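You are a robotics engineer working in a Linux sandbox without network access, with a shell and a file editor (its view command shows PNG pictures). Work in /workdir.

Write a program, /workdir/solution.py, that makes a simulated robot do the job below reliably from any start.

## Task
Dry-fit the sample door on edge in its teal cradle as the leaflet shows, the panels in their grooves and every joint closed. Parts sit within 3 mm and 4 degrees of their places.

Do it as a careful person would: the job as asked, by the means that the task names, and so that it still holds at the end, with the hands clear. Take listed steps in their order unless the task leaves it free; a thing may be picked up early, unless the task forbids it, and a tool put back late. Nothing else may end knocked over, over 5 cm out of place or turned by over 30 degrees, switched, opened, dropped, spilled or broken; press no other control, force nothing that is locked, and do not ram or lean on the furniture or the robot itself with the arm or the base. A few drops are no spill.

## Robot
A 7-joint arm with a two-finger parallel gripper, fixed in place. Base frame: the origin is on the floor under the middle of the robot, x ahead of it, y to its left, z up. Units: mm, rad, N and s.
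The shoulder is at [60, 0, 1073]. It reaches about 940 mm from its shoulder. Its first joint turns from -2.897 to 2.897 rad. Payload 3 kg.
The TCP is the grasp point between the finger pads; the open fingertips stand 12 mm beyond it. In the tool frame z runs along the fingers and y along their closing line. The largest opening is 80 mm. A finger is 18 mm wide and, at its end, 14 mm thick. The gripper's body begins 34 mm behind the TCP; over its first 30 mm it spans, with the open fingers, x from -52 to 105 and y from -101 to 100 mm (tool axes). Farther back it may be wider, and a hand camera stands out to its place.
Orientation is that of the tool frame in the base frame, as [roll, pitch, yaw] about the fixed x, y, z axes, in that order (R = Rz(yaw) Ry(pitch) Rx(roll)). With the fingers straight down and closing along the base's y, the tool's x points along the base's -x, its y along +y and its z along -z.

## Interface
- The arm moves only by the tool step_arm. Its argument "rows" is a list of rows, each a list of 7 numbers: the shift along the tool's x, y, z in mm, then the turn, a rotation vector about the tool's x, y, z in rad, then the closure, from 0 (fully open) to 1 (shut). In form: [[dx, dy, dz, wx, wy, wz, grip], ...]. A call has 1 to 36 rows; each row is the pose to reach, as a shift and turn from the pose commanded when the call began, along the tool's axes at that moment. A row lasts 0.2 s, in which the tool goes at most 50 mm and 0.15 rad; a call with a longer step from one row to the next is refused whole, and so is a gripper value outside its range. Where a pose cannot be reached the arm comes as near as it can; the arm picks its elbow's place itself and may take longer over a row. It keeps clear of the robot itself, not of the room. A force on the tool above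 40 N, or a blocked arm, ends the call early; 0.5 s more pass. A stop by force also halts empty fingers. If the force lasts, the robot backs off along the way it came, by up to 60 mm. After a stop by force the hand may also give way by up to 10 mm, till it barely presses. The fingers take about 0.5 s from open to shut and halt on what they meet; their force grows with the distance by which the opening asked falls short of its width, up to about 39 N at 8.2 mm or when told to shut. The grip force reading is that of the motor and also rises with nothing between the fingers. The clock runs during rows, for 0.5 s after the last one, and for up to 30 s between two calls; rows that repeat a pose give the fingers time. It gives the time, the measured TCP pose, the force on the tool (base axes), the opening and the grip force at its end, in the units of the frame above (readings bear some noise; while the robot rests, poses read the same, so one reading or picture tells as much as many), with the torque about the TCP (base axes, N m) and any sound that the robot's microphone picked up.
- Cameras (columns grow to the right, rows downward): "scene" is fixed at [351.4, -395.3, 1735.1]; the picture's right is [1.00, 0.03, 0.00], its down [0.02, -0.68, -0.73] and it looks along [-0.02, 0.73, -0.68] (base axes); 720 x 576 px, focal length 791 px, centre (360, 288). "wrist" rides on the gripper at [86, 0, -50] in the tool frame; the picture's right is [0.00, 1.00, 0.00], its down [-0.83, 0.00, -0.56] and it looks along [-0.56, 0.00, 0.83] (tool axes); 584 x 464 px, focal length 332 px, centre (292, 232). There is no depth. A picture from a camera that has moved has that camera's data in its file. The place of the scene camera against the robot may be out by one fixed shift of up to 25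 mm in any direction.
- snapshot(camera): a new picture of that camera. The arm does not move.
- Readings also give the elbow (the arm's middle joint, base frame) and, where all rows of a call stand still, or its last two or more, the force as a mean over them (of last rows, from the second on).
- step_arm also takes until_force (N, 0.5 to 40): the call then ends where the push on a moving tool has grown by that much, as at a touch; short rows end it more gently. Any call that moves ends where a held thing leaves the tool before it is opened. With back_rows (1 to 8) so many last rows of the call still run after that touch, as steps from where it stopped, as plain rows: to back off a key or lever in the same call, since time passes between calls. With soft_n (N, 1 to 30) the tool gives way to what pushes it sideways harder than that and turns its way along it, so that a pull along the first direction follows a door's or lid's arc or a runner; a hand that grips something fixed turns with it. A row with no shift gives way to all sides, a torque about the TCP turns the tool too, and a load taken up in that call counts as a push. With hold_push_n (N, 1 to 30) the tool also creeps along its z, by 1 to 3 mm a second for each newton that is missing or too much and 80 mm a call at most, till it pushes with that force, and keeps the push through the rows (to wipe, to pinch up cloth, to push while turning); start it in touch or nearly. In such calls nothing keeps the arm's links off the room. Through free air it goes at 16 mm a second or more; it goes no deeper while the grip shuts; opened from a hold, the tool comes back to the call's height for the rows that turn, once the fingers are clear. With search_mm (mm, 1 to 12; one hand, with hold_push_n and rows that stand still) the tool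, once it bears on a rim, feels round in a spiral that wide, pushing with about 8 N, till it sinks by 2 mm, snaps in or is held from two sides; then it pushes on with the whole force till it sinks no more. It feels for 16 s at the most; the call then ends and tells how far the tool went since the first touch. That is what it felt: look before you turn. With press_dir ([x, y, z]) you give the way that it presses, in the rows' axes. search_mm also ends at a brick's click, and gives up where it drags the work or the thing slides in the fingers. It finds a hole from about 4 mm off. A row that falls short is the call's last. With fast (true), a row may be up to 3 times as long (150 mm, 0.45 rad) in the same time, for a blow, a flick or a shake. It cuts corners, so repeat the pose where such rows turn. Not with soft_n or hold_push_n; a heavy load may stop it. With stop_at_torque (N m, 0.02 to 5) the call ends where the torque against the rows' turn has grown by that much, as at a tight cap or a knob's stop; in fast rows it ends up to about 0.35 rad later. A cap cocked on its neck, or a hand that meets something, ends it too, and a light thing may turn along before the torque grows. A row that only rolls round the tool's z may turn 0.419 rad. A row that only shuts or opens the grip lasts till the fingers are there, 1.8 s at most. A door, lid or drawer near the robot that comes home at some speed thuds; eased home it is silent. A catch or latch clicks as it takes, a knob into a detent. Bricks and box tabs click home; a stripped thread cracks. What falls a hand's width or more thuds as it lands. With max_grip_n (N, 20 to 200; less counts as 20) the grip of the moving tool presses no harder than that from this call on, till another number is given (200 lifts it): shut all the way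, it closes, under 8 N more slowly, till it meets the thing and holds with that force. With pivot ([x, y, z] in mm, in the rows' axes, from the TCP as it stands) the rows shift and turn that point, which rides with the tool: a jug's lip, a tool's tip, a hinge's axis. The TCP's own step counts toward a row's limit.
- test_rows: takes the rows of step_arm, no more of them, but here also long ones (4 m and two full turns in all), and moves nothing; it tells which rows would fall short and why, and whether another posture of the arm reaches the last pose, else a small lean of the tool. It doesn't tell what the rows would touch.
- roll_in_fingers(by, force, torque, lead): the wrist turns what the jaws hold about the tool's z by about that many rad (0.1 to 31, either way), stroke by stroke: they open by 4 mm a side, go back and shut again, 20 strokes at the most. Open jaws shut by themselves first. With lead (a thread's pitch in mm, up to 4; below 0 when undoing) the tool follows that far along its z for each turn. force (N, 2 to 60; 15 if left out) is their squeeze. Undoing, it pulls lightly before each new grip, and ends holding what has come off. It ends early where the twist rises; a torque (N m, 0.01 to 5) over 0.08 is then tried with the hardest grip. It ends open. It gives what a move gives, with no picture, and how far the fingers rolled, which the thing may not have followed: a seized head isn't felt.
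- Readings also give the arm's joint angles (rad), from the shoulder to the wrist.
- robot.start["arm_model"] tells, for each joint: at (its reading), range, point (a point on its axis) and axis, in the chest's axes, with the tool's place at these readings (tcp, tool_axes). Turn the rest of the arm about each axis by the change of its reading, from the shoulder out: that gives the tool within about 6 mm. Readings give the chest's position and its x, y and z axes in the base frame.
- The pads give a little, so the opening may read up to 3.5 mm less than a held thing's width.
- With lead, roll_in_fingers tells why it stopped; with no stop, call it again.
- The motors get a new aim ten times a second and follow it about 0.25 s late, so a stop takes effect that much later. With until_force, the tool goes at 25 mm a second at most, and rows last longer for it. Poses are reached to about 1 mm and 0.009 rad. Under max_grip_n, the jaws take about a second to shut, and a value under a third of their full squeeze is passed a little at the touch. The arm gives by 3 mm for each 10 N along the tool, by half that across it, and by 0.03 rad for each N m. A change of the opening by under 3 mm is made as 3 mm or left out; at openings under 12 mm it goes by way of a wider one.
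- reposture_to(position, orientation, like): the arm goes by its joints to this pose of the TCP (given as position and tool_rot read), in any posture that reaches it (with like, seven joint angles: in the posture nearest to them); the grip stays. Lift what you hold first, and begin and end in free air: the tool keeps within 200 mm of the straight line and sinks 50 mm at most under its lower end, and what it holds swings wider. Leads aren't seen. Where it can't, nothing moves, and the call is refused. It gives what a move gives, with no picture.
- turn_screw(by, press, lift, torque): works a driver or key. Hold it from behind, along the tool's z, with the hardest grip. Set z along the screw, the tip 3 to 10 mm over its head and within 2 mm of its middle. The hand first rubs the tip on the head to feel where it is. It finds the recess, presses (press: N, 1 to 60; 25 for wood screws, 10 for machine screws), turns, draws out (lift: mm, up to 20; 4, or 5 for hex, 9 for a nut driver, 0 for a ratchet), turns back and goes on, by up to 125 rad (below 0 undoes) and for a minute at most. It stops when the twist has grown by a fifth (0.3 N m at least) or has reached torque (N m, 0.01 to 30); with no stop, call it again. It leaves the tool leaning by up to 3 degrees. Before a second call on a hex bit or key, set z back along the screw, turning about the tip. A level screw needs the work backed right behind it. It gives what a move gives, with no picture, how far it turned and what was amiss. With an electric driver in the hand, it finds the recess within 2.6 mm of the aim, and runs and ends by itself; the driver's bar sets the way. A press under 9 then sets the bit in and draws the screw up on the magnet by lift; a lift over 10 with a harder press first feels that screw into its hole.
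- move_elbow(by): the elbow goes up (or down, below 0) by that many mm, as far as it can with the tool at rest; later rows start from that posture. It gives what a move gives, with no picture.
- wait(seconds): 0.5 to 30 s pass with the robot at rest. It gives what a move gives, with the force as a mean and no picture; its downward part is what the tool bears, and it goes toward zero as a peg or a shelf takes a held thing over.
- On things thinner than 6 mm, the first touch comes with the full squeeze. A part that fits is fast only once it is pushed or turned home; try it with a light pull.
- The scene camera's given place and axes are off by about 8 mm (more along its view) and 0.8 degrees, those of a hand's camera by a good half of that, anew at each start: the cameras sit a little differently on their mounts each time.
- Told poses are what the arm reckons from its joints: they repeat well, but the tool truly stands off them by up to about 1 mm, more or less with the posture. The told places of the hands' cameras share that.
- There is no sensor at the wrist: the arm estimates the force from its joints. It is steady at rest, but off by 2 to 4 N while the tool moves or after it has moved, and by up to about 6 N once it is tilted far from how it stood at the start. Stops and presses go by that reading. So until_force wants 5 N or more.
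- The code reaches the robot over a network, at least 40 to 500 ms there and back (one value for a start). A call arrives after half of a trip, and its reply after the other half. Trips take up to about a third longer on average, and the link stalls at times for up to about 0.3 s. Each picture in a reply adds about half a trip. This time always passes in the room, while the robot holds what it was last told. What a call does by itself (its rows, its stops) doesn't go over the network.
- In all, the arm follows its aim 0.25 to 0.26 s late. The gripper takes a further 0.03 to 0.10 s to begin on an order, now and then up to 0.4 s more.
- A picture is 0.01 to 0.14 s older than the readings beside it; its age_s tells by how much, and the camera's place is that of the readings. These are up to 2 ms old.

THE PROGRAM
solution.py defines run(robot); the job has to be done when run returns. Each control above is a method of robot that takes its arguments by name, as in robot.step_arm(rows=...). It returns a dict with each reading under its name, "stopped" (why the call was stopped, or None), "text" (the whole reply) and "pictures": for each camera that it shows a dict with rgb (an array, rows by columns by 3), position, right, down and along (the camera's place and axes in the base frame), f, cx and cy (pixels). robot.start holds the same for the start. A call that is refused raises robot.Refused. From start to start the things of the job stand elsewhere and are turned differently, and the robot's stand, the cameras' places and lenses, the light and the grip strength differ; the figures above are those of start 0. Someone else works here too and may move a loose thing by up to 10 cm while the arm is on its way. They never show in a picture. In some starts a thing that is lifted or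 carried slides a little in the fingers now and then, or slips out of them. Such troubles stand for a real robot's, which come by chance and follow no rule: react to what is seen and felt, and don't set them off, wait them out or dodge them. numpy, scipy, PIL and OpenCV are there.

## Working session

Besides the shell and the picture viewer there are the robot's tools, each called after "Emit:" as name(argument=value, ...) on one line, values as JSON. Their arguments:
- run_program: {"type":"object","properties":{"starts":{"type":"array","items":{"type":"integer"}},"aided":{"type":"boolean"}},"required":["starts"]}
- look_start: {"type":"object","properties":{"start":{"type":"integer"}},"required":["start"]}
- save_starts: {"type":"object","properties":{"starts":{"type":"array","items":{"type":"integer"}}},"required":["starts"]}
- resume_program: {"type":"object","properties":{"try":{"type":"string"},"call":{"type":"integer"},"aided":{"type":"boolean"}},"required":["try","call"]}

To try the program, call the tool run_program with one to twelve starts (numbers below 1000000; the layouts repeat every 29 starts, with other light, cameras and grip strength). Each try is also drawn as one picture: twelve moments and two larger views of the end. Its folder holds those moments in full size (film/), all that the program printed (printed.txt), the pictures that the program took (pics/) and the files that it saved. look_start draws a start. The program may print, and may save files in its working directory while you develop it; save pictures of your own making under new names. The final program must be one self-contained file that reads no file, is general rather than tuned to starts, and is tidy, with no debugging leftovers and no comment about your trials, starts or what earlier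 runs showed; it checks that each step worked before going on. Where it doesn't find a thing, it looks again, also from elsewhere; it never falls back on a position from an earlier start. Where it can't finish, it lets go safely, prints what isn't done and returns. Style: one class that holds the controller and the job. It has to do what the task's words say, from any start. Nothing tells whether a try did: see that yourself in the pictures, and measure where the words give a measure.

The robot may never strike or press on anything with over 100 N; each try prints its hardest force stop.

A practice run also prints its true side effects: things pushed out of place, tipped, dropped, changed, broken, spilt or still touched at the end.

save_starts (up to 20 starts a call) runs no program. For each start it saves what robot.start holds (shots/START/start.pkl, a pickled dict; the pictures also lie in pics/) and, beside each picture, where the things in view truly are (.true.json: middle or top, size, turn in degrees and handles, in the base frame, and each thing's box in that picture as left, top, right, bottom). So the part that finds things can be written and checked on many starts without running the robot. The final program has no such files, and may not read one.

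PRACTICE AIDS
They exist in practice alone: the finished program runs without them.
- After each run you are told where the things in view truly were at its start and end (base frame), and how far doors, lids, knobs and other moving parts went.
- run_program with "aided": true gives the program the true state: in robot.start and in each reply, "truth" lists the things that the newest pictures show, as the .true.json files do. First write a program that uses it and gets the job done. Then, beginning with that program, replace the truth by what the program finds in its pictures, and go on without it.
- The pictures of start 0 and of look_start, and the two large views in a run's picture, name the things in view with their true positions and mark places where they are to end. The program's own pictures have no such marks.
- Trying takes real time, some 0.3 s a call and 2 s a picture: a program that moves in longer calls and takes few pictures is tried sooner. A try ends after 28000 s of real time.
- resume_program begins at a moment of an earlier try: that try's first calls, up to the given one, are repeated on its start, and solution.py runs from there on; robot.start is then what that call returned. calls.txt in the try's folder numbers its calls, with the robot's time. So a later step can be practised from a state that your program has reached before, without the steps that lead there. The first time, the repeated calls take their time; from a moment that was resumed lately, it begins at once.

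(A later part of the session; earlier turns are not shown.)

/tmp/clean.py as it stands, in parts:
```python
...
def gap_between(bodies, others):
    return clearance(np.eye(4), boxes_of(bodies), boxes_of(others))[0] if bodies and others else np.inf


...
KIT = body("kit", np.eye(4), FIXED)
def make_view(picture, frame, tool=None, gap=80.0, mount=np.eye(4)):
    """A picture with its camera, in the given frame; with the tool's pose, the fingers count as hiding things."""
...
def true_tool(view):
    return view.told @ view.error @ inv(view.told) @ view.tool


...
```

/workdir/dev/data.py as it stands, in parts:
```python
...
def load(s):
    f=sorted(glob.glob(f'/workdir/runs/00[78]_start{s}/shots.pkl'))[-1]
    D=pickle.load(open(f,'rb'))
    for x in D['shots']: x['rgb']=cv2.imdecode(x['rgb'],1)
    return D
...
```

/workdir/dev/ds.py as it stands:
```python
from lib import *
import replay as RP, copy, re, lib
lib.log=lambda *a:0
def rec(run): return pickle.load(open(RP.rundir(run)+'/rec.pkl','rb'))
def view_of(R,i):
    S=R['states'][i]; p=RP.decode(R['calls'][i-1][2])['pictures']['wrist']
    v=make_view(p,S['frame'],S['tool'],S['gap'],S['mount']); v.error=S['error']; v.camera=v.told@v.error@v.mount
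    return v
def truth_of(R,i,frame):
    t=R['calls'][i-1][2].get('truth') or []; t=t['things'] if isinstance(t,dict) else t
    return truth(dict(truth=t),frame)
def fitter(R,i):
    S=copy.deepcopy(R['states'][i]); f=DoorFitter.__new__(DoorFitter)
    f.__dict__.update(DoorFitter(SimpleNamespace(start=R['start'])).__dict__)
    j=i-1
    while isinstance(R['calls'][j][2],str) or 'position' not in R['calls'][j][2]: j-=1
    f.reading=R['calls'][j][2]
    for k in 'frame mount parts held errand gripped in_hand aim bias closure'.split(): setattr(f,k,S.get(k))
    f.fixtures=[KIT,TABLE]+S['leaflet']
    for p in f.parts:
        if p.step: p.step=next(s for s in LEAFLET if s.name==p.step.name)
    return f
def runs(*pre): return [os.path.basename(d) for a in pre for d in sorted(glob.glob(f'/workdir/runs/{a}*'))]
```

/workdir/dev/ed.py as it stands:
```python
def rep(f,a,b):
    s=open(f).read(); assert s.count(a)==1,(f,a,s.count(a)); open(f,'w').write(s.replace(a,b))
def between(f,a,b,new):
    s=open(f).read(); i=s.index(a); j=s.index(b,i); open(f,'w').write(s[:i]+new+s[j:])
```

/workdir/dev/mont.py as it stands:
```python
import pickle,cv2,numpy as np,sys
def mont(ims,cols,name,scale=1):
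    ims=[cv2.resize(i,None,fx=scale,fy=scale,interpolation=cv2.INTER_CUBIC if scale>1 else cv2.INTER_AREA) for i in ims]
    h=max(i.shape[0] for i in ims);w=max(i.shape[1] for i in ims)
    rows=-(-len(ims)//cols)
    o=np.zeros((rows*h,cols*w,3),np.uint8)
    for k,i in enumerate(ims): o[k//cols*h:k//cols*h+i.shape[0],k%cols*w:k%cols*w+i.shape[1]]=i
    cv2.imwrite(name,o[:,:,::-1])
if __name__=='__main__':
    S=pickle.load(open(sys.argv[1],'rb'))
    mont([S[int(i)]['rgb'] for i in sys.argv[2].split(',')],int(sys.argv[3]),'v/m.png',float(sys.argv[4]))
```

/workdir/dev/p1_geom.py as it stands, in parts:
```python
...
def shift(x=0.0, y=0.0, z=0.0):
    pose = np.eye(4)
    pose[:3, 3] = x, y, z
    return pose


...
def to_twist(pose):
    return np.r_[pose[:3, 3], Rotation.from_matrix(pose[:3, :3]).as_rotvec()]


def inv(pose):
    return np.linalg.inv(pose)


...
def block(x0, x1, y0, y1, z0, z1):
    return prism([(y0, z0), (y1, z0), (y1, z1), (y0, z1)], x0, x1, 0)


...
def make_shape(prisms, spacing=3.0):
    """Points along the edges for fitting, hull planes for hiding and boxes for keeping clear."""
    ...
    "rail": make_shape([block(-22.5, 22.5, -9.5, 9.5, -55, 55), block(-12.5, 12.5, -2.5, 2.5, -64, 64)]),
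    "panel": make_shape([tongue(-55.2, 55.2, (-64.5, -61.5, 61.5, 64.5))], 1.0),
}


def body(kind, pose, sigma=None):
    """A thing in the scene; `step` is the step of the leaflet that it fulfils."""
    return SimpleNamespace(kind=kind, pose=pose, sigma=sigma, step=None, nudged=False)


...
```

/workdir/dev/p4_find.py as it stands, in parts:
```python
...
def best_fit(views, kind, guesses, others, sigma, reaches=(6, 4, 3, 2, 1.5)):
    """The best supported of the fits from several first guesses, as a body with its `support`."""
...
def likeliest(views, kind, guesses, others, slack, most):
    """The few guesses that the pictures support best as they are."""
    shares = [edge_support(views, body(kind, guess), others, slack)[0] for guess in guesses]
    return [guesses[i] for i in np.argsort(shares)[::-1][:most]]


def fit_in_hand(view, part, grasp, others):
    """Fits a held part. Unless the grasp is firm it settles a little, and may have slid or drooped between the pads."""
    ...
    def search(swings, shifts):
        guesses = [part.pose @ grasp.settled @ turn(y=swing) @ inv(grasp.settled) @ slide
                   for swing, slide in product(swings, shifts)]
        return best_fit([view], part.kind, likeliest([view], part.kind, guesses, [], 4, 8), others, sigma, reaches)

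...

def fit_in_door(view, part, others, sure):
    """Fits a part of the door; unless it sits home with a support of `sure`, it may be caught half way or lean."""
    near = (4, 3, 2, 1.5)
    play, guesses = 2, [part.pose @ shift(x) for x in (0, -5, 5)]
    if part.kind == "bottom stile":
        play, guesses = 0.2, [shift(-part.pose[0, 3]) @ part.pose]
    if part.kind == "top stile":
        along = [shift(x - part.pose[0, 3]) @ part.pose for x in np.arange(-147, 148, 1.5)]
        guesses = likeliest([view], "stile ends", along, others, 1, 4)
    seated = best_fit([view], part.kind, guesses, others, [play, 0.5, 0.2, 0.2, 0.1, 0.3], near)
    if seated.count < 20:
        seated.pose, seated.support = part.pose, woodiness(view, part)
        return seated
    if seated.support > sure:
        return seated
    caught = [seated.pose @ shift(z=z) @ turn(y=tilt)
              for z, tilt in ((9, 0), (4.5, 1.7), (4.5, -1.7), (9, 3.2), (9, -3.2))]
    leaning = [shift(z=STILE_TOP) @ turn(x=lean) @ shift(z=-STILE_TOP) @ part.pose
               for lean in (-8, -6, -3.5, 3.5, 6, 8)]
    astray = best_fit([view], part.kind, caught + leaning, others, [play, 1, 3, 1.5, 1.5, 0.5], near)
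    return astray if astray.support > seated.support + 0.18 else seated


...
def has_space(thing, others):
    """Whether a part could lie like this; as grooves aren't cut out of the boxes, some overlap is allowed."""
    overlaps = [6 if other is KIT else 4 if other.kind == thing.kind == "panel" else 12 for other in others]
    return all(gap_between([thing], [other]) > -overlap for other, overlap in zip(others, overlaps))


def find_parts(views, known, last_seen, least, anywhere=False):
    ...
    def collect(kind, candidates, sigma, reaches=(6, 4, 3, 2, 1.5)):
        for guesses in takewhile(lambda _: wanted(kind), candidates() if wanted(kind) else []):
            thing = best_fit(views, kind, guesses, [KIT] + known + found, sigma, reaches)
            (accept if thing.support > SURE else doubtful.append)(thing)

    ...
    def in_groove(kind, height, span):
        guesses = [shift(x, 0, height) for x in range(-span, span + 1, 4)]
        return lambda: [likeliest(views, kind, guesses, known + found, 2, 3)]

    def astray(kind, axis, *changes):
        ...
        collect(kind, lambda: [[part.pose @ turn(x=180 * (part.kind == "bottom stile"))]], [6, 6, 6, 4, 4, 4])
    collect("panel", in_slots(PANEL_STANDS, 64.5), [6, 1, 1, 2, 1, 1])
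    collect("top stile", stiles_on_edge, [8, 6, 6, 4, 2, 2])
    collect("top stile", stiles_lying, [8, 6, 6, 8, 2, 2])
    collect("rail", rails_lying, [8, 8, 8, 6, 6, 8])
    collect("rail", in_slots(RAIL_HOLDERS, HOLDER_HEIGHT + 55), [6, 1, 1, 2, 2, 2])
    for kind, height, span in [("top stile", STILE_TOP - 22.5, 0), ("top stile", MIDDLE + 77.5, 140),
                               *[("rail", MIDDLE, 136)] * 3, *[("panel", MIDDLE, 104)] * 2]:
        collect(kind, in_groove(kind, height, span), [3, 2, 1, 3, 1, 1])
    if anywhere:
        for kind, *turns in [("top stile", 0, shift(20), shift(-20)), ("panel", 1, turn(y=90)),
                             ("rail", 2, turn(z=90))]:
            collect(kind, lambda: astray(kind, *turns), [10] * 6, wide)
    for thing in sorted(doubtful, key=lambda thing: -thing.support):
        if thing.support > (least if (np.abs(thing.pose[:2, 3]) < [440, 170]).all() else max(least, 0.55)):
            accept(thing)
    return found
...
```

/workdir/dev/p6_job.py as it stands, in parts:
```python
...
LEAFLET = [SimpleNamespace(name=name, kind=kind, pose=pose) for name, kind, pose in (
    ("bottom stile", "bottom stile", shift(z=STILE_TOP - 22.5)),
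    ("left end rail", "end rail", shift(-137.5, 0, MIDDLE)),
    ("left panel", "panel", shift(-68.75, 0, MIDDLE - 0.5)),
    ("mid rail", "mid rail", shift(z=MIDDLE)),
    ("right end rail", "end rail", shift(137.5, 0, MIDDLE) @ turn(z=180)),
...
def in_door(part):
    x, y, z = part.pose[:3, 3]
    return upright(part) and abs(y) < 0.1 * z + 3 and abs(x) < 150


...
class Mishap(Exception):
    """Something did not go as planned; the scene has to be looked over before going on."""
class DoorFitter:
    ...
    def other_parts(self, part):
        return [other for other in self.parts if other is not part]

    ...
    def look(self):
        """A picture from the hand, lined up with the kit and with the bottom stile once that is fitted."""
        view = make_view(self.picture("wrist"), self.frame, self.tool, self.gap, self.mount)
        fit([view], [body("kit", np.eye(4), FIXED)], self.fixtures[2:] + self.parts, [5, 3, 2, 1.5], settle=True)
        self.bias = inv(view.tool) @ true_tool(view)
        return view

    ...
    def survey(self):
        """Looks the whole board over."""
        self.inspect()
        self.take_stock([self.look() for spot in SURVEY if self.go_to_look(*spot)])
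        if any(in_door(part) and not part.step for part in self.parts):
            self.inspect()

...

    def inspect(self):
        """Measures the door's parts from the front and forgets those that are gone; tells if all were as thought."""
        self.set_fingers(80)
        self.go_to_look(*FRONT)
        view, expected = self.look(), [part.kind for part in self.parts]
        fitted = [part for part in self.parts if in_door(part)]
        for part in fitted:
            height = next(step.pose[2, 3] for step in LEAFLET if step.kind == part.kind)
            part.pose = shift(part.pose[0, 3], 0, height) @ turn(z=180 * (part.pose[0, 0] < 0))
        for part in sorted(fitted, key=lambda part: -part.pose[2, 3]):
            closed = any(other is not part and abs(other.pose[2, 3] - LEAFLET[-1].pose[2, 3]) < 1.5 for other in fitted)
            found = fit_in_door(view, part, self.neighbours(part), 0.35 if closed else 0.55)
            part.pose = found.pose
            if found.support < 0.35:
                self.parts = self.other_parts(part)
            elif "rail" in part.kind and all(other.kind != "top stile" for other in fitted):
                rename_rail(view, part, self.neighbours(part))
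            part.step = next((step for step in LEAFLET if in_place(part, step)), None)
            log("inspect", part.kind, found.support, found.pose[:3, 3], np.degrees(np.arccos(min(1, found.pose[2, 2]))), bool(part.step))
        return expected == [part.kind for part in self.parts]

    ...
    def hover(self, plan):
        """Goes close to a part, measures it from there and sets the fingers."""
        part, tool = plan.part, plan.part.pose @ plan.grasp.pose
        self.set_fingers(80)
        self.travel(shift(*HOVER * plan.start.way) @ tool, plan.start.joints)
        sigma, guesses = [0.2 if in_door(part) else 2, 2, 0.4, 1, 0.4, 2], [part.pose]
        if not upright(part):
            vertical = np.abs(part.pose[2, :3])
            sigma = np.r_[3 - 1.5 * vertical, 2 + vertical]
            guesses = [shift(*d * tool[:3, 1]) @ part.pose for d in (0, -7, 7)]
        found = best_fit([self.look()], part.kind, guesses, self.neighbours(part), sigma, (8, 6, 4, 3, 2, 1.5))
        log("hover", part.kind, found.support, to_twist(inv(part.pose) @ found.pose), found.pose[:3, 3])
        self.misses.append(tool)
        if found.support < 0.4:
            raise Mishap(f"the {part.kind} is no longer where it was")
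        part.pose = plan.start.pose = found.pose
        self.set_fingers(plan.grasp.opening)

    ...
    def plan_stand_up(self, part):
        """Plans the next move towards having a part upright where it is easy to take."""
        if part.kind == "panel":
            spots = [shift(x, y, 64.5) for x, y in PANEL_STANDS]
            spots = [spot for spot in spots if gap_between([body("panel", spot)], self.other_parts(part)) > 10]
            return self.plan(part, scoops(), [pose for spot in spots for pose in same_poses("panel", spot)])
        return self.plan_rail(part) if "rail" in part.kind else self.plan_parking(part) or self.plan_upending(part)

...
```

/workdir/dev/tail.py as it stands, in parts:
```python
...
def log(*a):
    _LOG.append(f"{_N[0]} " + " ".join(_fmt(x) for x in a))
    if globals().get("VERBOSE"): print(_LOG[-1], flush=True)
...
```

View /workdir/v/m.png

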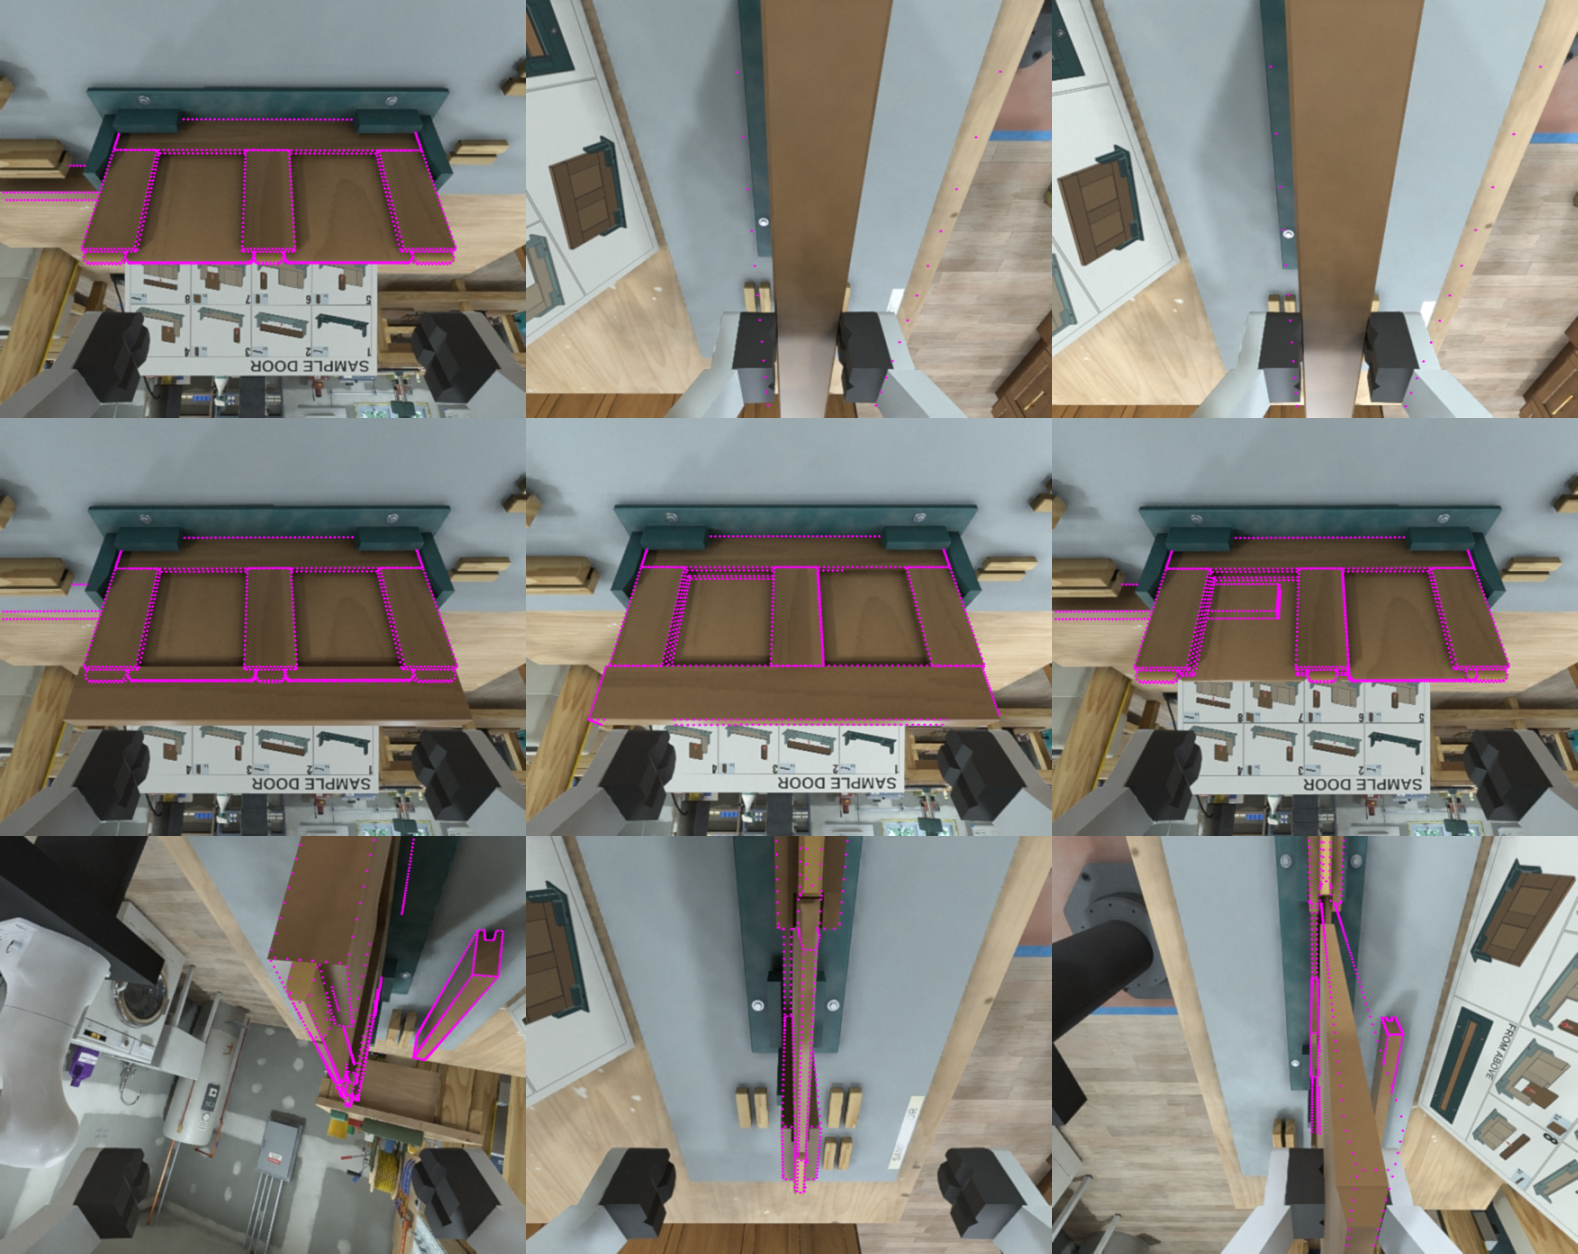

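```bash
cd /workdir/dev; cat > /tmp/c1.py <<'P'
import sys; sys.path.insert(0,'/workdir/dev')
from ds import *
firm=[]; ins=[]
for run in runs('025','027','028','029','030'):
    try: R=rec(run)
    except Exception as e: continue
    log_=open(f'/workdir/runs/{run}/log.txt').read().split('\n')
    sup={int(l.split()[0]):float(re.search(r' (\d\.?\d*) \[',l).group(1)) for l in log_ if ' hold ' in l}
    for i,S in R['states'].items():
        h=S['held']
        if S['where']=='check_hold' and hasattr(S.get('errand'),'grasp') and S['errand'].grasp.firm and sup.get(i,0)<0.6:
            v=view_of(R,i); others=[KIT]+S['leaflet']+[p for p in S['parts'] if p is not h]
            v.image=cv2.imencode('.png',v.image.round().astype(np.uint8))[1]
            low=next((l for l in log_ if ' lower ' in l and int(l.split()[0])>i),'')
            firm.append(dict(run=run,i=i,view=v,kind=h.kind,gripped=S['gripped'],grasp=S['errand'].grasp,others=others,low=low))
        if S['where']=='inspect':
            ins.append(dict(run=run,i=i,S={k:S[k] for k in ('frame','tool','gap','mount','error','parts','leaflet')},pic=R['calls'][i-1][2]['pictures']['wrist']))
pickle.dump(firm,open('cache/firm.pkl','wb')); pickle.dump(ins,open('cache/ins2.pkl','wb')); print(len(firm),len(ins))
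P
timeout 570 python /tmp/c1.py; ls -la cache/firm.pkl cache/ins2.pkl; grep -n "def decode" -A6 replay.py
```

```text
135 692
-rw-r--r-- 1 agent agent  50543844 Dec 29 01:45 cache/firm.pkl
-rw-r--r-- 1 agent agent 264176354 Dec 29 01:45 cache/ins2.pkl
13:def decode(c):
14-    c=dict(c)
15-    if c.get('pictures'): c['pictures']={n:dict(p,rgb=cv2.imdecode(p['rgb'],1)) for n,p in c['pictures'].items()}
16-    return c
17-class Replay:
18-    class Refused(Exception): pass
19-    def __init__(s,run,upto):
```

```bash
cd /workdir/dev; cat > /tmp/f1.py <<'P'
import sys; sys.path.insert(0,'/workdir/dev')
from ds import *
H=pickle.load(open('cache/firm.pkl','rb'))
for k,h in enumerate(H):
    v=copy.copy(h['view']); v.image=cv2.imdecode(v.image,1).astype(np.float32); grasp=h['grasp']; others=h['others']
    part=body(h['kind'],true_tool(v)@h['gripped'])
    f=fit_in_hand(v,part,grasp,others)
    xs=(0,) if 'stile' in part.kind else range(-12,13,4)
    up=np.sign(part.pose[2,2])
    guesses=[part.pose@shift(x,0,z*up) for x in xs for z in range(-32,5,3)]
    g=best_fit([v],part.kind,likeliest([v],part.kind,guesses,[],4,8),others,[2, 0.7, 2, 0.7, 2, 0.7],(10,7,5,3,2,1.5))
    d=lambda x:(to_twist(inv(part.pose)@x.pose)*[1,1,1,57,57,57]).round(1)[[0,2,4]]
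    if f.support<0.45 or g.support>f.support+0.12: print(k,h['run'][2:],h['i'],h['kind'][:3],'%.2f'%f.support,f.count,d(f),'%.2f'%g.support,g.count,d(g),h['low'].split(']')[0].split()[-1:],flush=True)
P
timeout 570 python /tmp/f1.py
```

```text
0 5_start148 206 pan 0.42 133 [ 0.5  0.1 -0.2] 0.70 137 [ 1.3 -1.  -0.3] ['1.5']
1 5_start149 24 bot 0.25 68 [ 0.  -0.   0.3] 0.61 102 [ -0.  -25.6  -0. ] ['-0.66']
2 5_start149 26 bot 0.42 68 [ 0.  -0.2  1.3] 0.60 102 [  0.  -25.3  -0. ] ['-0.66']
3 5_start149 45 top 0.46 34 [-0. -0.  0.] 0.89 32 [-0.   1.7 -0.2] ['-2.6']
4 5_start149 201 pan 0.49 166 [ 0.3 -0.  -0.1] 0.67 169 [ 0.7 -1.  -0.4] ['1.3']
5 5_start149 203 pan 0.54 168 [ 0.3 -0.1  0.1] 0.67 168 [ 0.8 -0.8 -0.3] ['1.3']
7 5_start151 249 pan 0.51 157 [ 0.2  0.1 -0.6] 0.70 145 [0.1 4.1 0.3] ['1.5']
8 5_start152 47 top 0.56 38 [ 0.   0.1 -0.3] 0.91 36 [-0.   0.8 -0.6] ['-2.4']
9 5_start152 137 pan 0.23 163 [0.3 0.1 0.3] 0.71 199 [ -0.8 -13.9   0. ] ['15.5']
10 5_start152 139 pan 0.27 165 [ 0.1 -0.   0.2] 0.69 199 [ -0.7 -13.6   0.1] ['15.5']
11 5_start152 245 pan 0.49 162 [ 0.1  0.1 -0.5] 0.75 167 [ 0.2 -1.5 -0.4] ['1.9']
12 5_start153 278 pan 0.34 162 [-0.4 -0.1  0.2] 0.76 205 [ -2.1 -27.1  -0.1] ['28.9']
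13 5_start153 280 pan 0.45 163 [-0.4 -0.   0.3] 0.77 192 [ -2.4 -26.6  -0.1] ['28.9']
14 5_start153 317 top 0.23 24 [0.  0.1 0.3] 0.84 88 [ -0.  -33.4  -0.3] ['-0.16']
15 5_start153 319 top 0.40 22 [-0.   0.5 -0.5] 0.85 26 [-0.  -1.   0.4] ['-0.16']
22 5_start156 46 top 0.56 32 [ 0.   0.1 -0.6] 0.91 30 [ 0.   0.8 -0.7] ['0.21']
23 5_start158 322 mid 0.52 135 [ 0.  -0.1  0.4] 0.79 161 [  0.6 -13.   -0.1] ['13.8']
24 5_start158 324 mid 0.45 133 [-0.  -0.1  0.3] 0.77 160 [  0.5 -13.3  -0.2] ['13.8']
25 5_start158 442 pan 0.61 149 [ 0.2 -0.1 -0. ] 0.77 151 [ 0.4 -1.4 -0.6] ['1']
26 5_start159 46 top 0.50 36 [-0.   0.2 -0.7] 0.90 34 [ 0.   0.6 -0.2] ['-2.1']
28 5_start159 265 pan 0.47 153 [ 0.4 -0.1  0. ] 0.59 161 [ 3.2 -2.   1.2] ['21.6']
29 5_start159 267 pan 0.37 151 [ 0.4  0.  -0.1] 0.59 174 [  1.8 -19.3   0.2] ['21.6']
38 7_start177 459 pan 0.46 163 [ 0.2 -0.1 -0.1] 0.60 166 [ 0.4 -0.9 -0.3] ['2']
40 8_start181 46 top 0.29 24 [0.  0.1 0. ] 0.79 22 [0.  2.  0.1] ['-2.3']
41 8_start181 48 top 0.40 22 [-0.  0. -0.] 0.68 22 [0.  1.4 0. ] ['-2.3']
43 8_start181 261 pan 0.57 127 [ 0.2  0.1 -0.5] 0.69 129 [ 0.4 -1.1 -0.4] ['2.3']
44 8_start181 345 top 0.54 30 [-0.   0.4 -0.9] 0.93 33 [ 0.   2.  -0.2] ['-1.3']
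45 8_start181 347 top 0.42 28 [-0.   0.1 -0.3] 0.94 28 [-0.   1.9 -0.5] ['-1.3']
52 8_start184 351 top 0.09 34 [-0.   0.1 -0.3] 0.92 40 [ -0.  -23.2   0.1] ['24.7']
53 8_start184 353 top 0.44 34 [-0.   0.1 -0.6] 0.93 40 [ -0.  -23.3   0.2] ['24.7']
54 8_start185 46 top 0.41 34 [-0.   0.2 -0.5] 0.81 34 [ 0.   1.  -0.9] ['-1.6']
57 8_start185 357 top 0.44 38 [-0.   0.1  0.1] 0.85 34 [0.  3.  0.8] ['-2.3']
58 8_start186 46 top 0.21 28 [ 0.   0.  -0.1] 0.47 48 [  0.  -36.3   2.3] ['1.2']
59 8_start186 144 end 0.47 125 [-0.   0.  -0.1] 0.66 117 [0.9 1.6 0.2] ['-0.46']
60 8_start186 162 pan 0.30 141 [ 0.3 -0.1  0. ] 0.52 173 [  1.8 -13.9  -0.3] ['16.6']
61 8_start186 164 pan 0.30 143 [ 0.4 -0.   0.1] 0.57 173 [  1.1 -13.7  -0.1] ['16.6']
64 8_start186 379 pan 0.26 36 [0.  0.  0.1] 0.59 39 [14.7  6.7  0.2] ['-0.15']
65 8_start188 48 top 0.47 32 [-0.  0. -0.] 0.91 30 [ 0.   1.1 -0.4] ['-0.67']
66 8_start188 652 pan 0.34 152 [ 0.1  0.1 -0.6] 0.70 151 [ 2.   0.3 -2.8] ['1.6']
67 8_start188 654 pan 0.32 152 [-0.   0.1 -0.9] 0.71 149 [ 1.9  1.6 -2.6] ['1.6']
73 8_start190 289 top 0.54 28 [-0.   0.2 -0.4] 0.94 25 [0.  1.2 0. ] ['0.73']
74 9_start191 181 mid 0.49 125 [ 0.2 -0.  -0.4] 0.69 117 [ 1.2  1.5 -0.1] ['0.48']
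75 9_start191 248 pan 0.50 143 [ 0.4 -0.1  0.1] 0.64 144 [ 1.4 -1.1 -0.7] ['1']
79 9_start194 48 top 0.58 42 [0.  0.4 0.5] 0.93 40 [-0.   1.9  0.1] ['-1.7']
81 9_start195 91 pan 0.32 141 [ 0.2  0.1 -0.2] 0.59 141 [ 0.9  0.  -0.5] ['0.13']
83 9_start196 49 top 0.58 32 [ 0.  -0.  -0.4] 0.85 32 [ 0.   0.4 -0.7] ['-1.8']
84 9_start196 202 pan 0.40 34 [ 0.   0.1 -0.4] 0.52 25 [-12.6   3.6  -0.2] ['0.84']
88 9_start197 278 top 0.55 42 [-0.   0.2 -0.4] 0.96 40 [ 0.   1.6 -0.4] ['-0.93']
89 9_start197 280 top 0.58 42 [-0.   0.3 -0.8] 0.95 40 [-0.   1.8 -0.6] ['-0.93']
90 9_start198 48 top 0.39 34 [ 0. -0. -0.] 0.83 32 [ 0.   1.1 -1. ] ['-1.7']
91 9_start198 162 mid 0.54 134 [-0.1  0.1 -0.3] 0.70 131 [-0.3  1.  -0.6] ['0.43']
92 9_start198 231 pan 0.39 164 [-0.1  0.1 -0.8] 0.40 163 [-0.2 -0.2 -1.1] ['1.2']
96 9_start200 203 pan 0.43 147 [-0.   0.  -0.3] 0.48 139 [-0.7  3.6  0.1] ['1.1']
98 9_start201 208 pan 0.49 129 [ 0.  -0.  -0.2] 0.73 112 [-0.2  5.7 -0.4] ['2.2']
99 9_start201 210 pan 0.51 127 [-0.   0.1 -0.5] 0.72 112 [-0.3  5.9 -0.4] ['2.2']
102 0_start192 206 pan 0.42 149 [ 0.1  0.  -0.6] 0.74 151 [-0.  -1.  -0.5] ['1.4']
103 0_start192 208 pan 0.41 149 [ 0.1  0.1 -0.7] 0.79 150 [-0.5  0.2  0.2] ['1.4']
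104 0_start192 230 top 0.40 24 [-0.  -0.3  1. ] 0.95 35 [ -0.  -29.2   0.1] ['27.1']
105 0_start192 232 top 0.12 24 [-0.  0.  0.] 0.94 34 [ -0.  -27.1  -0.5] ['27.1']
106 0_start192 286 top 0.54 24 [-0.  -0.3 -0.1] 0.82 24 [-0.  -0.4 -0.8] ['-1.1']
107 0_start192 377 pan 0.21 149 [-0.1  0.1  0.2] 0.77 140 [ 8.  -0.6  1.1] ['121.8']
108 0_start192 379 pan 0.12 148 [0.  0.1 0.6] 0.78 139 [ 8.3 -0.2  1. ] ['121.8']
109 0_start192 407 pan 0.22 149 [-0.  -0.   0.4] 0.39 165 [-11.5  -0.1   0.1] ['112.8']
110 0_start192 409 pan 0.12 150 [ 0.  -0.  -0.7] 0.33 134 [10.9  0.8  0.5] ['112.8']
111 0_start203 48 top 0.55 32 [ 0.  -0.2  0.2] 0.84 32 [-0.  -1.2 -0.4] ['-1.1']
112 0_start203 142 mid 0.57 129 [-0.2  0.1 -0.1] 0.76 125 [ 0.2  1.2 -0.2] ['0.04']
115 0_start205 233 top 0.48 38 [0.  0.  0.1] 0.95 39 [ 0.  -1.5 -0.1] ['1.2']
118 0_start207 231 top 0.43 36 [ 0.   0.  -0.2] 0.94 34 [ 0.   1.7 -0.4] ['-1.6']
119 0_start207 233 top 0.46 36 [-0.   0.2 -0.7] 0.93 34 [ 0.   2.3 -0.5] ['-1.6']
120 0_start208 158 pan 0.43 151 [-0. -0. -0.] 0.73 178 [  0.2 -17.    0. ] ['19.9']
121 0_start208 160 pan 0.38 149 [ 0.  -0.   0.1] 0.69 178 [  0.2 -17.3   0.3] ['19.9']
126 0_start210 46 top 0.53 28 [-0.   0.2 -0.1] 0.86 28 [-0.   1.1  0. ] ['-1.9']
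130 0_start213 48 top 0.49 36 [ 0.   0.1 -0.7] 0.85 34 [0.  0.8 0. ] ['-2']
134 0_start213 248 pan 0.42 147 [ 0.2 -0.   0.1] 0.47 137 [ 6.6  6.3 -0.3] ['0.74']
```

```bash
cd /workdir/dev; cat > /tmp/i1.py <<'P'
import sys; sys.path.insert(0,'/workdir/dev')
from ds import *
I=pickle.load(open('cache/ins2.pkl','rb')); t0=time.time(); A=[];B=[]
for k,e in enumerate(I):
    S=e['S']; p=dict(e['pic'],rgb=cv2.imdecode(e['pic']['rgb'],1))
    v=make_view(p,S['frame'],S['tool'],S['gap'],S['mount']); v.error=S['error']; v.camera=v.told@v.error@v.mount
    known=any(q.kind=='top stile' and in_door(q) for q in S['parts'])
    others=[KIT]+S['leaflet']+[q for q in S['parts'] if q.kind!='top stile']
    n=sum(in_door(q) and q.kind!='top stile' for q in S['parts'])
    lid=fit_in_door(v,body('top stile',LEAFLET[-1].pose),others,0.55)
    (A if known else B).append(lid.support)
    if (known and lid.support<0.6) or (not known and lid.support>0.45): print(k,e['run'],e['i'],'known' if known else 'absent?',n,'%.2f'%lid.support,lid.count,lid.pose[:3,3].round(1),flush=True)
print(time.time()-t0,np.percentile(A,[0,5,50]),np.percentile(B,[50,95,99,100]))
P
timeout 575 python /tmp/i1.py
```

```text
7 025_start148 216 absent? 6 0.63 122 [  2.5  17.6 183.2]
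11 025_start149 76 absent? 2 0.64 177 [  2.1  17.9 184.6]
12 025_start149 97 absent? 3 0.60 158 [  2.   17.9 184.7]
13 025_start149 122 absent? 4 0.66 147 [  1.9  17.9 184.8]
15 025_start149 189 absent? 5 0.75 132 [  2.1  17.9 184.6]
28 025_start151 35 absent? 1 0.59 190 [ -1.6  18.6 184.8]
29 025_start151 66 absent? 1 0.67 185 [ -1.6  18.6 184.9]
30 025_start151 124 absent? 2 0.65 175 [ -2.   18.5 185. ]
31 025_start151 144 absent? 2 0.68 175 [ -1.9  18.6 185.1]
32 025_start151 165 absent? 3 0.62 154 [ -2.5  18.7 185. ]
34 025_start151 214 absent? 4 0.67 144 [ -2.6  18.5 185. ]
35 025_start151 237 absent? 5 0.63 132 [ -2.3  18.9 185.2]
38 025_start152 34 absent? 1 0.51 193 [  1.9  17.9 184.1]
39 025_start152 67 absent? 1 0.49 193 [  1.5  18.  184.3]
40 025_start152 126 absent? 2 0.64 186 [  1.8  17.7 184.2]
41 025_start152 162 absent? 3 0.62 161 [  1.6  18.  183.9]
42 025_start152 189 absent? 4 0.56 154 [  1.2  17.9 184.1]
45 025_start152 255 absent? 6 0.70 123 [  2.   17.8 184.1]
47 025_start153 34 absent? 1 0.54 168 [110.9   0.1 187.6]
48 025_start153 101 absent? 2 0.46 167 [-106.2    0.1  187.6]
50 025_start153 146 absent? 4 0.49 167 [113.2  -0.  187.6]
69 025_start155 107 absent? 2 0.58 181 [ -0.1  18.5 185.7]
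70 025_start155 127 absent? 2 0.47 173 [-118.3    0.2  187.6]
73 025_start155 193 absent? 4 0.47 173 [-119.3   -0.   187.5]
79 025_start156 35 absent? 1 0.59 191 [  1.1  18.  183.7]
80 025_start156 53 absent? 1 0.58 192 [  1.4  17.7 184.1]
81 025_start156 88 absent? 2 0.63 179 [  1.2  18.  184. ]
82 025_start156 109 absent? 3 0.56 156 [ -0.5  13.6 184.8]
85 025_start156 174 absent? 4 0.56 143 [-145.2    0.1  196.4]
86 025_start156 203 absent? 4 0.56 144 [-144.8    0.1  196.4]
87 025_start156 231 absent? 4 0.56 146 [-144.3   -0.1  196.6]
88 025_start156 271 absent? 5 0.61 137 [  0.9  17.7 183.6]
89 025_start156 293 absent? 6 0.64 117 [  1.1  18.  183.6]
90 025_start156 311 absent? 6 0.58 119 [  0.6  17.8 183.8]
92 025_start156 347 absent? 6 0.59 144 [-145.2   -0.1  196.7]
93 025_start156 365 absent? 6 0.60 188 [ -4.6  -0.5 199.3]
94 025_start156 383 absent? 6 0.56 143 [-144.4    0.2  196.5]
96 025_start156 419 absent? 6 0.58 144 [-144.7   -0.1  196.9]
103 025_start157 235 absent? 5 0.58 141 [ -1.9  18.9 186.1]
122 025_start159 34 absent? 1 0.61 185 [ -0.4  18.  185.3]
123 025_start159 73 absent? 1 0.54 191 [ -0.8   9.  187. ]
128 025_start159 205 absent? 4 0.63 148 [  1.6  14.  185.9]
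129 025_start159 233 absent? 5 0.57 131 [  0.4  18.3 185.1]
130 025_start159 253 absent? 5 0.68 132 [  1.6  13.6 185.6]
131 025_start159 289 absent? 6 0.72 110 [  0.2  18.3 185.4]
149 027_start170 167 absent? 4 0.53 153 [-131.6    0.4  199.1]
155 027_start171 34 absent? 1 0.46 197 [  1.3  13.7 185.9]
180 027_start173 220 absent? 6 0.49 197 [  4.2  -0.2 198.8]
183 027_start174 34 absent? 1 0.50 198 [ -2.4  18.5 185.4]
184 027_start174 83 absent? 2 0.55 185 [ -1.7  18.6 185.2]
189 027_start174 195 absent? 6 0.56 201 [  4.9   0.2 198.7]
197 027_start175 163 absent? 4 0.49 161 [-127.7    0.1  187.5]
198 027_start175 190 absent? 4 0.47 162 [-127.5    0.   187.5]
199 027_start175 213 absent? 5 0.51 162 [-127.7   -0.1  187.4]
206 027_start176 143 absent? 4 0.61 139 [ -0.7  18.5 185.3]
208 027_start176 190 absent? 5 0.48 195 [  4.3   0.  187.5]
243 027_start178 76 absent? 2 0.52 179 [  1.4  13.6 186.2]
247 027_start178 189 absent? 5 0.58 143 [  1.7  13.8 186.2]
248 027_start178 211 absent? 6 0.55 120 [  1.6  13.5 186.3]
251 027_start179 34 absent? 1 0.46 168 [-119.8   -0.3  187.3]
252 027_start179 77 absent? 2 0.47 172 [-119.6   -0.1  187.4]
255 027_start179 147 absent? 4 0.59 195 [  0.7   7.8 186. ]
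257 027_start179 194 absent? 4 0.47 168 [-119.8   -0.1  187.4]
258 027_start179 218 absent? 5 0.50 168 [-119.6   -0.   187.4]
259 027_start179 240 absent? 6 0.62 120 [  0.6  18.1 184.4]
263 027_start180 67 absent? 1 0.59 186 [ -0.1  18.1 184.3]
264 027_start180 92 absent? 1 0.58 184 [ -0.1  18.  184.1]
265 027_start180 128 absent? 2 0.61 176 [  0.6  18.1 184.2]
266 027_start180 148 absent? 2 0.60 171 [ -1.1  18.1 184.2]
270 027_start180 243 absent? 5 0.58 129 [ -0.1  18.  183.8]
271 027_start180 265 absent? 6 0.63 118 [  1.5  13.3 185.3]
288 028_start182 99 absent? 2 0.45 174 [-107.3    0.   187.6]
303 028_start183 211 absent? 6 0.51 198 [ -1.2  -0.1 198.9]
304 028_start183 233 absent? 6 0.51 197 [ -1.4   0.  199.1]
305 028_start183 259 absent? 6 0.52 197 [ -1.8  -0.3 199.2]
306 028_start183 273 absent? 6 0.50 197 [ -1.7  -0.  199. ]
308 028_start183 337 absent? 6 0.54 195 [  1.5   0.4 198.9]
312 028_start184 34 absent? 1 0.60 187 [ -1.4  18.8 184.9]
313 028_start184 77 absent? 2 0.65 175 [ -0.8  18.7 184.8]
314 028_start184 97 absent? 2 0.67 173 [ -1.1  18.6 184.7]
315 028_start184 118 absent? 3 0.65 153 [ -1.   18.7 184.9]
316 028_start184 140 absent? 3 0.48 156 [-127.7    0.   187.5]
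317 028_start184 164 absent? 4 0.67 145 [ -1.   18.5 184.9]
318 028_start184 186 absent? 4 0.50 161 [-127.5    0.1  187.5]
319 028_start184 212 absent? 5 0.70 137 [ -1.2  18.6 184.9]
320 028_start184 234 absent? 6 0.68 119 [ -1.5  18.5 185.2]
321 028_start184 256 absent? 6 0.69 117 [ -1.7  18.6 184.8]
322 028_start184 283 absent? 6 0.70 118 [ -1.5  18.6 185. ]
330 028_start185 191 absent? 6 0.50 190 [ -1.1   0.5 198.8]
331 028_start185 213 absent? 6 0.50 187 [ -1.4   0.1 199. ]
347 028_start186 331 absent? 6 0.53 190 [ -1.1  -0.  198.9]
350 028_start186 387 absent? 6 0.52 189 [ -0.1   0.4 198.9]
360 028_start187 249 absent? 5 0.46 230 [ -0.1   0.1 187.6]
363 028_start187 319 absent? 6 0.57 200 [ -0.1  -0.4 198.7]
367 028_start188 34 absent? 1 0.54 164 [-108.3   -0.2  192.5]
369 028_start188 93 absent? 2 0.64 180 [ -0.3  18.2 184.1]
370 028_start188 137 absent? 2 0.56 164 [-108.4   -0.1  191.7]
371 028_start188 171 absent? 1 0.65 190 [ -0.7  18.1 183.7]
378 028_start188 353 absent? 5 0.62 136 [ -0.5  17.9 183.8]
381 028_start188 533 absent? 5 0.63 139 [ -0.2  18.1 183.7]
382 028_start188 597 absent? 5 0.62 143 [  2.9  13.4 184.9]
383 028_start188 661 absent? 5 0.59 159 [  0.5   8.6 185.7]
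392 028_start189 216 absent? 4 0.55 149 [-132.8    0.4  198.5]
394 028_start189 261 absent? 6 0.54 150 [-132.5    0.4  198.8]
408 028_start190 275 absent? 6 0.53 200 [ -4.5  -0.1 199. ]
409 028_start190 297 absent? 6 0.51 199 [ -4.2  -0.5 199.2]
413 028_start190 370 absent? 6 0.53 199 [ -4.8  -0.4 199.1]
414 028_start190 385 absent? 6 0.54 198 [ -4.3  -0.6 199.1]
425 029_start191 258 absent? 6 0.55 193 [ -0.4  -0.1 198.8]
432 029_start192 194 absent? 3 0.57 143 [-145.5    0.2  195.9]
449 029_start194 35 absent? 1 0.60 184 [ -0.6  18.6 186.1]
451 029_start194 139 absent? 3 0.61 150 [ -0.9  18.6 186.3]
453 029_start194 185 absent? 4 0.61 146 [ -0.7  18.6 186. ]
455 029_start194 228 absent? 5 0.65 137 [ -1.1  18.4 185.9]
456 029_start194 250 absent? 6 0.65 114 [ -1.5  18.8 186.1]
458 029_start195 35 absent? 1 0.56 187 [  2.4  18.1 184.1]
460 029_start195 99 absent? 3 0.58 155 [  2.6  18.2 184.3]
461 029_start195 122 absent? 4 0.54 144 [  2.5  18.1 184. ]
462 029_start195 144 absent? 4 0.55 144 [  2.4  18.  184.2]
464 029_start195 194 absent? 5 0.59 133 [  2.1  17.9 184.1]
465 029_start195 216 absent? 6 0.59 117 [  0.7  13.6 184.6]
481 029_start197 93 absent? 1 0.54 201 [ -0.9  18.4 185. ]
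483 029_start197 146 absent? 3 0.58 171 [ -0.7  18.3 185.2]
484 029_start197 173 absent? 4 0.58 163 [ -2.3  14.3 185.9]
487 029_start197 233 absent? 5 0.59 150 [ -0.7  18.2 185.2]
488 029_start197 265 absent? 6 0.60 131 [ -0.4  18.3 184.8]
502 029_start199 98 absent? 2 0.57 185 [ -1.7  18.5 185. ]
503 029_start199 119 absent? 3 0.52 160 [ -1.8  18.4 185. ]
508 029_start199 248 absent? 5 0.63 140 [ -1.5  18.5 185.5]
509 029_start199 270 absent? 6 0.59 121 [ -1.6  18.4 184.8]
511 029_start200 34 absent? 1 0.45 184 [  0.5  18.3 184.1]
512 029_start200 98 absent? 2 0.49 171 [  0.5  18.5 183.9]
539 030_start192 35 absent? 1 0.49 195 [ -1.5   8.  187.1]
542 030_start192 125 absent? 4 0.57 141 [-146.3    0.1  197.2]
546 030_start192 216 absent? 6 0.53 144 [-145.     0.   197.1]
547 030_start192 245 absent? 6 0.74 202 [  2.6  -0.1 187.3]
549 030_start192 295 absent? 5 0.57 141 [-146.     0.1  197.9]
550 030_start192 307 absent? 5 0.55 145 [-145.1    0.3  196.2]
551 030_start192 334 absent? 5 0.54 141 [-146.3   -0.1  197.6]
564 030_start192 555 absent? 4 0.53 141 [-146.    -0.   197.7]
589 030_start204 280 absent? 6 0.55 193 [ -1.7  -0.3 199.2]
600 030_start206 32 absent? 1 0.55 191 [  1.   18.3 184.5]
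602 030_start206 96 absent? 3 0.57 163 [  1.9  13.7 185.7]
603 030_start206 119 absent? 4 0.55 154 [  1.3  13.5 185.8]
606 030_start206 191 absent? 5 0.71 139 [  0.3  17.9 185.4]
610 030_start207 34 absent? 1 0.66 181 [  0.5  18.4 186.2]
611 030_start207 77 absent? 2 0.60 172 [  0.8  13.8 186.7]
612 030_start207 98 absent? 3 0.52 149 [  1.   13.8 186.5]
613 030_start207 123 absent? 4 0.61 138 [  2.9  18.3 185.5]
614 030_start207 145 absent? 4 0.61 141 [  1.4  18.3 186.2]
617 030_start207 217 absent? 6 0.62 188 [ -2.4   0.4 199.1]
621 030_start208 103 absent? 1 0.54 192 [  1.1  18.  183.8]
626 030_start208 252 absent? 4 0.46 171 [-119.8   -0.   187.4]
627 030_start208 277 absent? 4 0.46 171 [-120.1   -0.1  187.4]
628 030_start208 293 absent? 4 0.48 171 [-120.    -0.1  187.3]
646 030_start209 365 absent? 3 0.54 150 [ -0.1  17.9 184.7]
647 030_start209 381 absent? 3 0.54 154 [ -0.3  17.9 184.6]
650 030_start209 464 absent? 5 0.53 133 [ -0.1  18.1 184.8]
656 030_start210 152 absent? 2 0.46 179 [-115.1    0.3  187.7]
674 030_start212 120 absent? 3 0.56 162 [  0.9  18.1 184.5]
273.07070994377136 [0.69 0.7  0.76] [0.39 0.63 0.7  0.75]
```

```bash
cd /workdir/dev; mkdir -p bak6; cp p[1-6]_*.py bak6/; python - <<'P'
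from ed import *
rep('p1_geom.py','''(-64.5, -61.5, 61.5, 64.5))], 1.0),
''','''(-64.5, -61.5, 61.5, 64.5))], 1.0),
    "panel field": make_shape([block(-45, 45, -3, 3, -54, 54)]),
''')
f='p4_find.py'
rep(f,'''def fit_in_door(view, part, others, sure):''','''def field_gap(pose, others):
    """The gap between other bodies and that part of a panel which no groove takes in."""
    return gap_between([body("panel field", pose)], others)


def fit_in_door(view, part, others, sure):''')
rep(f,'''    if part.kind == "bottom stile":
        play, guesses = 0.2,''','''    if part.kind == "panel":
        rails = [other for other in others if "rail" in other.kind]
        guesses = [guess for guess in guesses if field_gap(guess, rails) > -2] or guesses
    if part.kind == "bottom stile":
        play, guesses = 0.2,''')
rep(f,'''    overlaps = [6 if other is KIT''','''    if thing.kind == "panel" and field_gap(thing.pose, [other for other in others if other is not KIT]) < -3:
        return False
    overlaps = [6 if other is KIT''')
rep(f,'''        guesses = [shift(x, 0, height) for x in range(-span, span + 1, 4)]
        return lambda: [likeliest(views, kind, guesses, known + found, 2, 3)]
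''','''        places = [shift(x, 0, height) for x in range(-span, span + 1, 4)]
        free = [place for place in places if kind != "panel" or has_space(body(kind, place), known + found)]
        return [likeliest(views, kind, free, known + found, 2, 3)] if free else []
''')
rep(f,'''collect(kind, in_groove(kind, height, span), [3''','''collect(kind, lambda: in_groove(kind, height, span), [3''')
f='p6_job.py'
rep(f,'''        """Looks the whole board over."""
        self.inspect()
''','''        """Looks the whole board over."""
        self.inspect(doubting=True)
''')
rep(f,'''    def inspect(self):''','''    def look_for_lid(self, view):
        """Notes if the top stile has dropped onto the door, where it hides the edges of the other parts."""
        rest = [part for part in self.parts if part.kind != "top stile"]
        lid = fit_in_door(view, body("top stile", LEAFLET[-1].pose), [KIT] + self.fixtures[2:] + rest, 0)
        if lid.support > 0.62:
            self.parts = rest + [lid]

    def inspect(self, doubting=False):''')
rep(f,'''        view, expected = self.look(), [part.kind for part in self.parts]
''','''        view, expected = self.look(), [part.kind for part in self.parts]
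        if doubting:
            self.look_for_lid(view)
''')
rep(f,'''        if found.support < 0.4:
            raise Mishap(f"the {part.kind} is no longer''','''        if found.support < 0.4:
            if in_door(part):
                self.parts = self.other_parts(part)
            raise Mishap(f"the {part.kind} is no longer''')
P
cat > /tmp/i2.py <<'P'
import sys; sys.path.insert(0,'/workdir/dev')
from ds import *
import glob as g_
O={'log':lambda *a:0}; exec(''.join(open(f).read() for f in sorted(g_.glob('bak6/p[1-6]_*.py'))),O)
I=pickle.load(open('cache/ins2.pkl','rb')); t0=time.time()
def run(G,e,v,**k):
    S=copy.deepcopy(e['S']); f=G['DoorFitter'].__new__(G['DoorFitter']); f.parts=S['parts']; f.fixtures=[G['KIT'],G['TABLE']]+S['leaflet']
    for p in f.parts:
        if p.step: p.step=next(s for s in G['LEAFLET'] if s.name==p.step.name)
    f.set_fingers=f.go_to_look=lambda *a:0; f.look=lambda:v; f.inspect(**k)
    return sorted((p.kind,p.step and p.step.name,*np.round(p.pose[:3,3],1)) if p.step else (p.kind,'',*np.round(p.pose[:3,3],1)) for p in f.parts if in_door(p))
for k,e in list(enumerate(I))[int(sys.argv[1])::2]:
    S=e['S']; p=dict(e['pic'],rgb=cv2.imdecode(e['pic']['rgb'],1))
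    v=make_view(p,S['frame'],S['tool'],S['gap'],S['mount']); v.error=S['error']; v.camera=v.told@v.error@v.mount
    a,b=run(O,e,v),run(globals(),e,v,doubting=True)
    if len(a)!=len(b) or any(x[:2]!=y[:2] or np.abs(np.array(x[2:])-y[2:]).max()>0.7 for x,y in zip(a,b)):
        fm=lambda L:' '.join(f'{x[0][:3]}{"*" if x[1] else ""}{x[2]},{x[3]:.0f},{x[4]:.0f}' for x in L)
        print(k,e['run'],e['i'],fm([x for x in a if x not in b]),'->',fm([x for x in b if x not in a]),flush=True)
print(time.time()-t0)
P
(timeout 570 python /tmp/i2.py 0 > k1.txt 2>&1 &); timeout 570 python /tmp/i2.py 1 > k2.txt 2>&1; sleep 8; cat k1.txt k2.txt | cut -c1-220
```

```text
474 029_start196 195 pan-63.8,-0,110 -> pan*-67.4,-0,110
526 029_start201 218 pan*-69.5,-0,109 -> pan*-68.4,-0,110
192.35132575035095
375 028_start188 275 pan*-69.2,0,110 -> pan*-68.0,-0,110
409 028_start190 297 pan*-70.2,-0,109 -> pan*-67.9,-0,110
547 030_start192 245 bot*-0.0,0,32 -> bot*-0.0,0,33 pan*-68.6,0,110 pan*68.0,0,110 top2.6,-0,187
194.5372884273529
```

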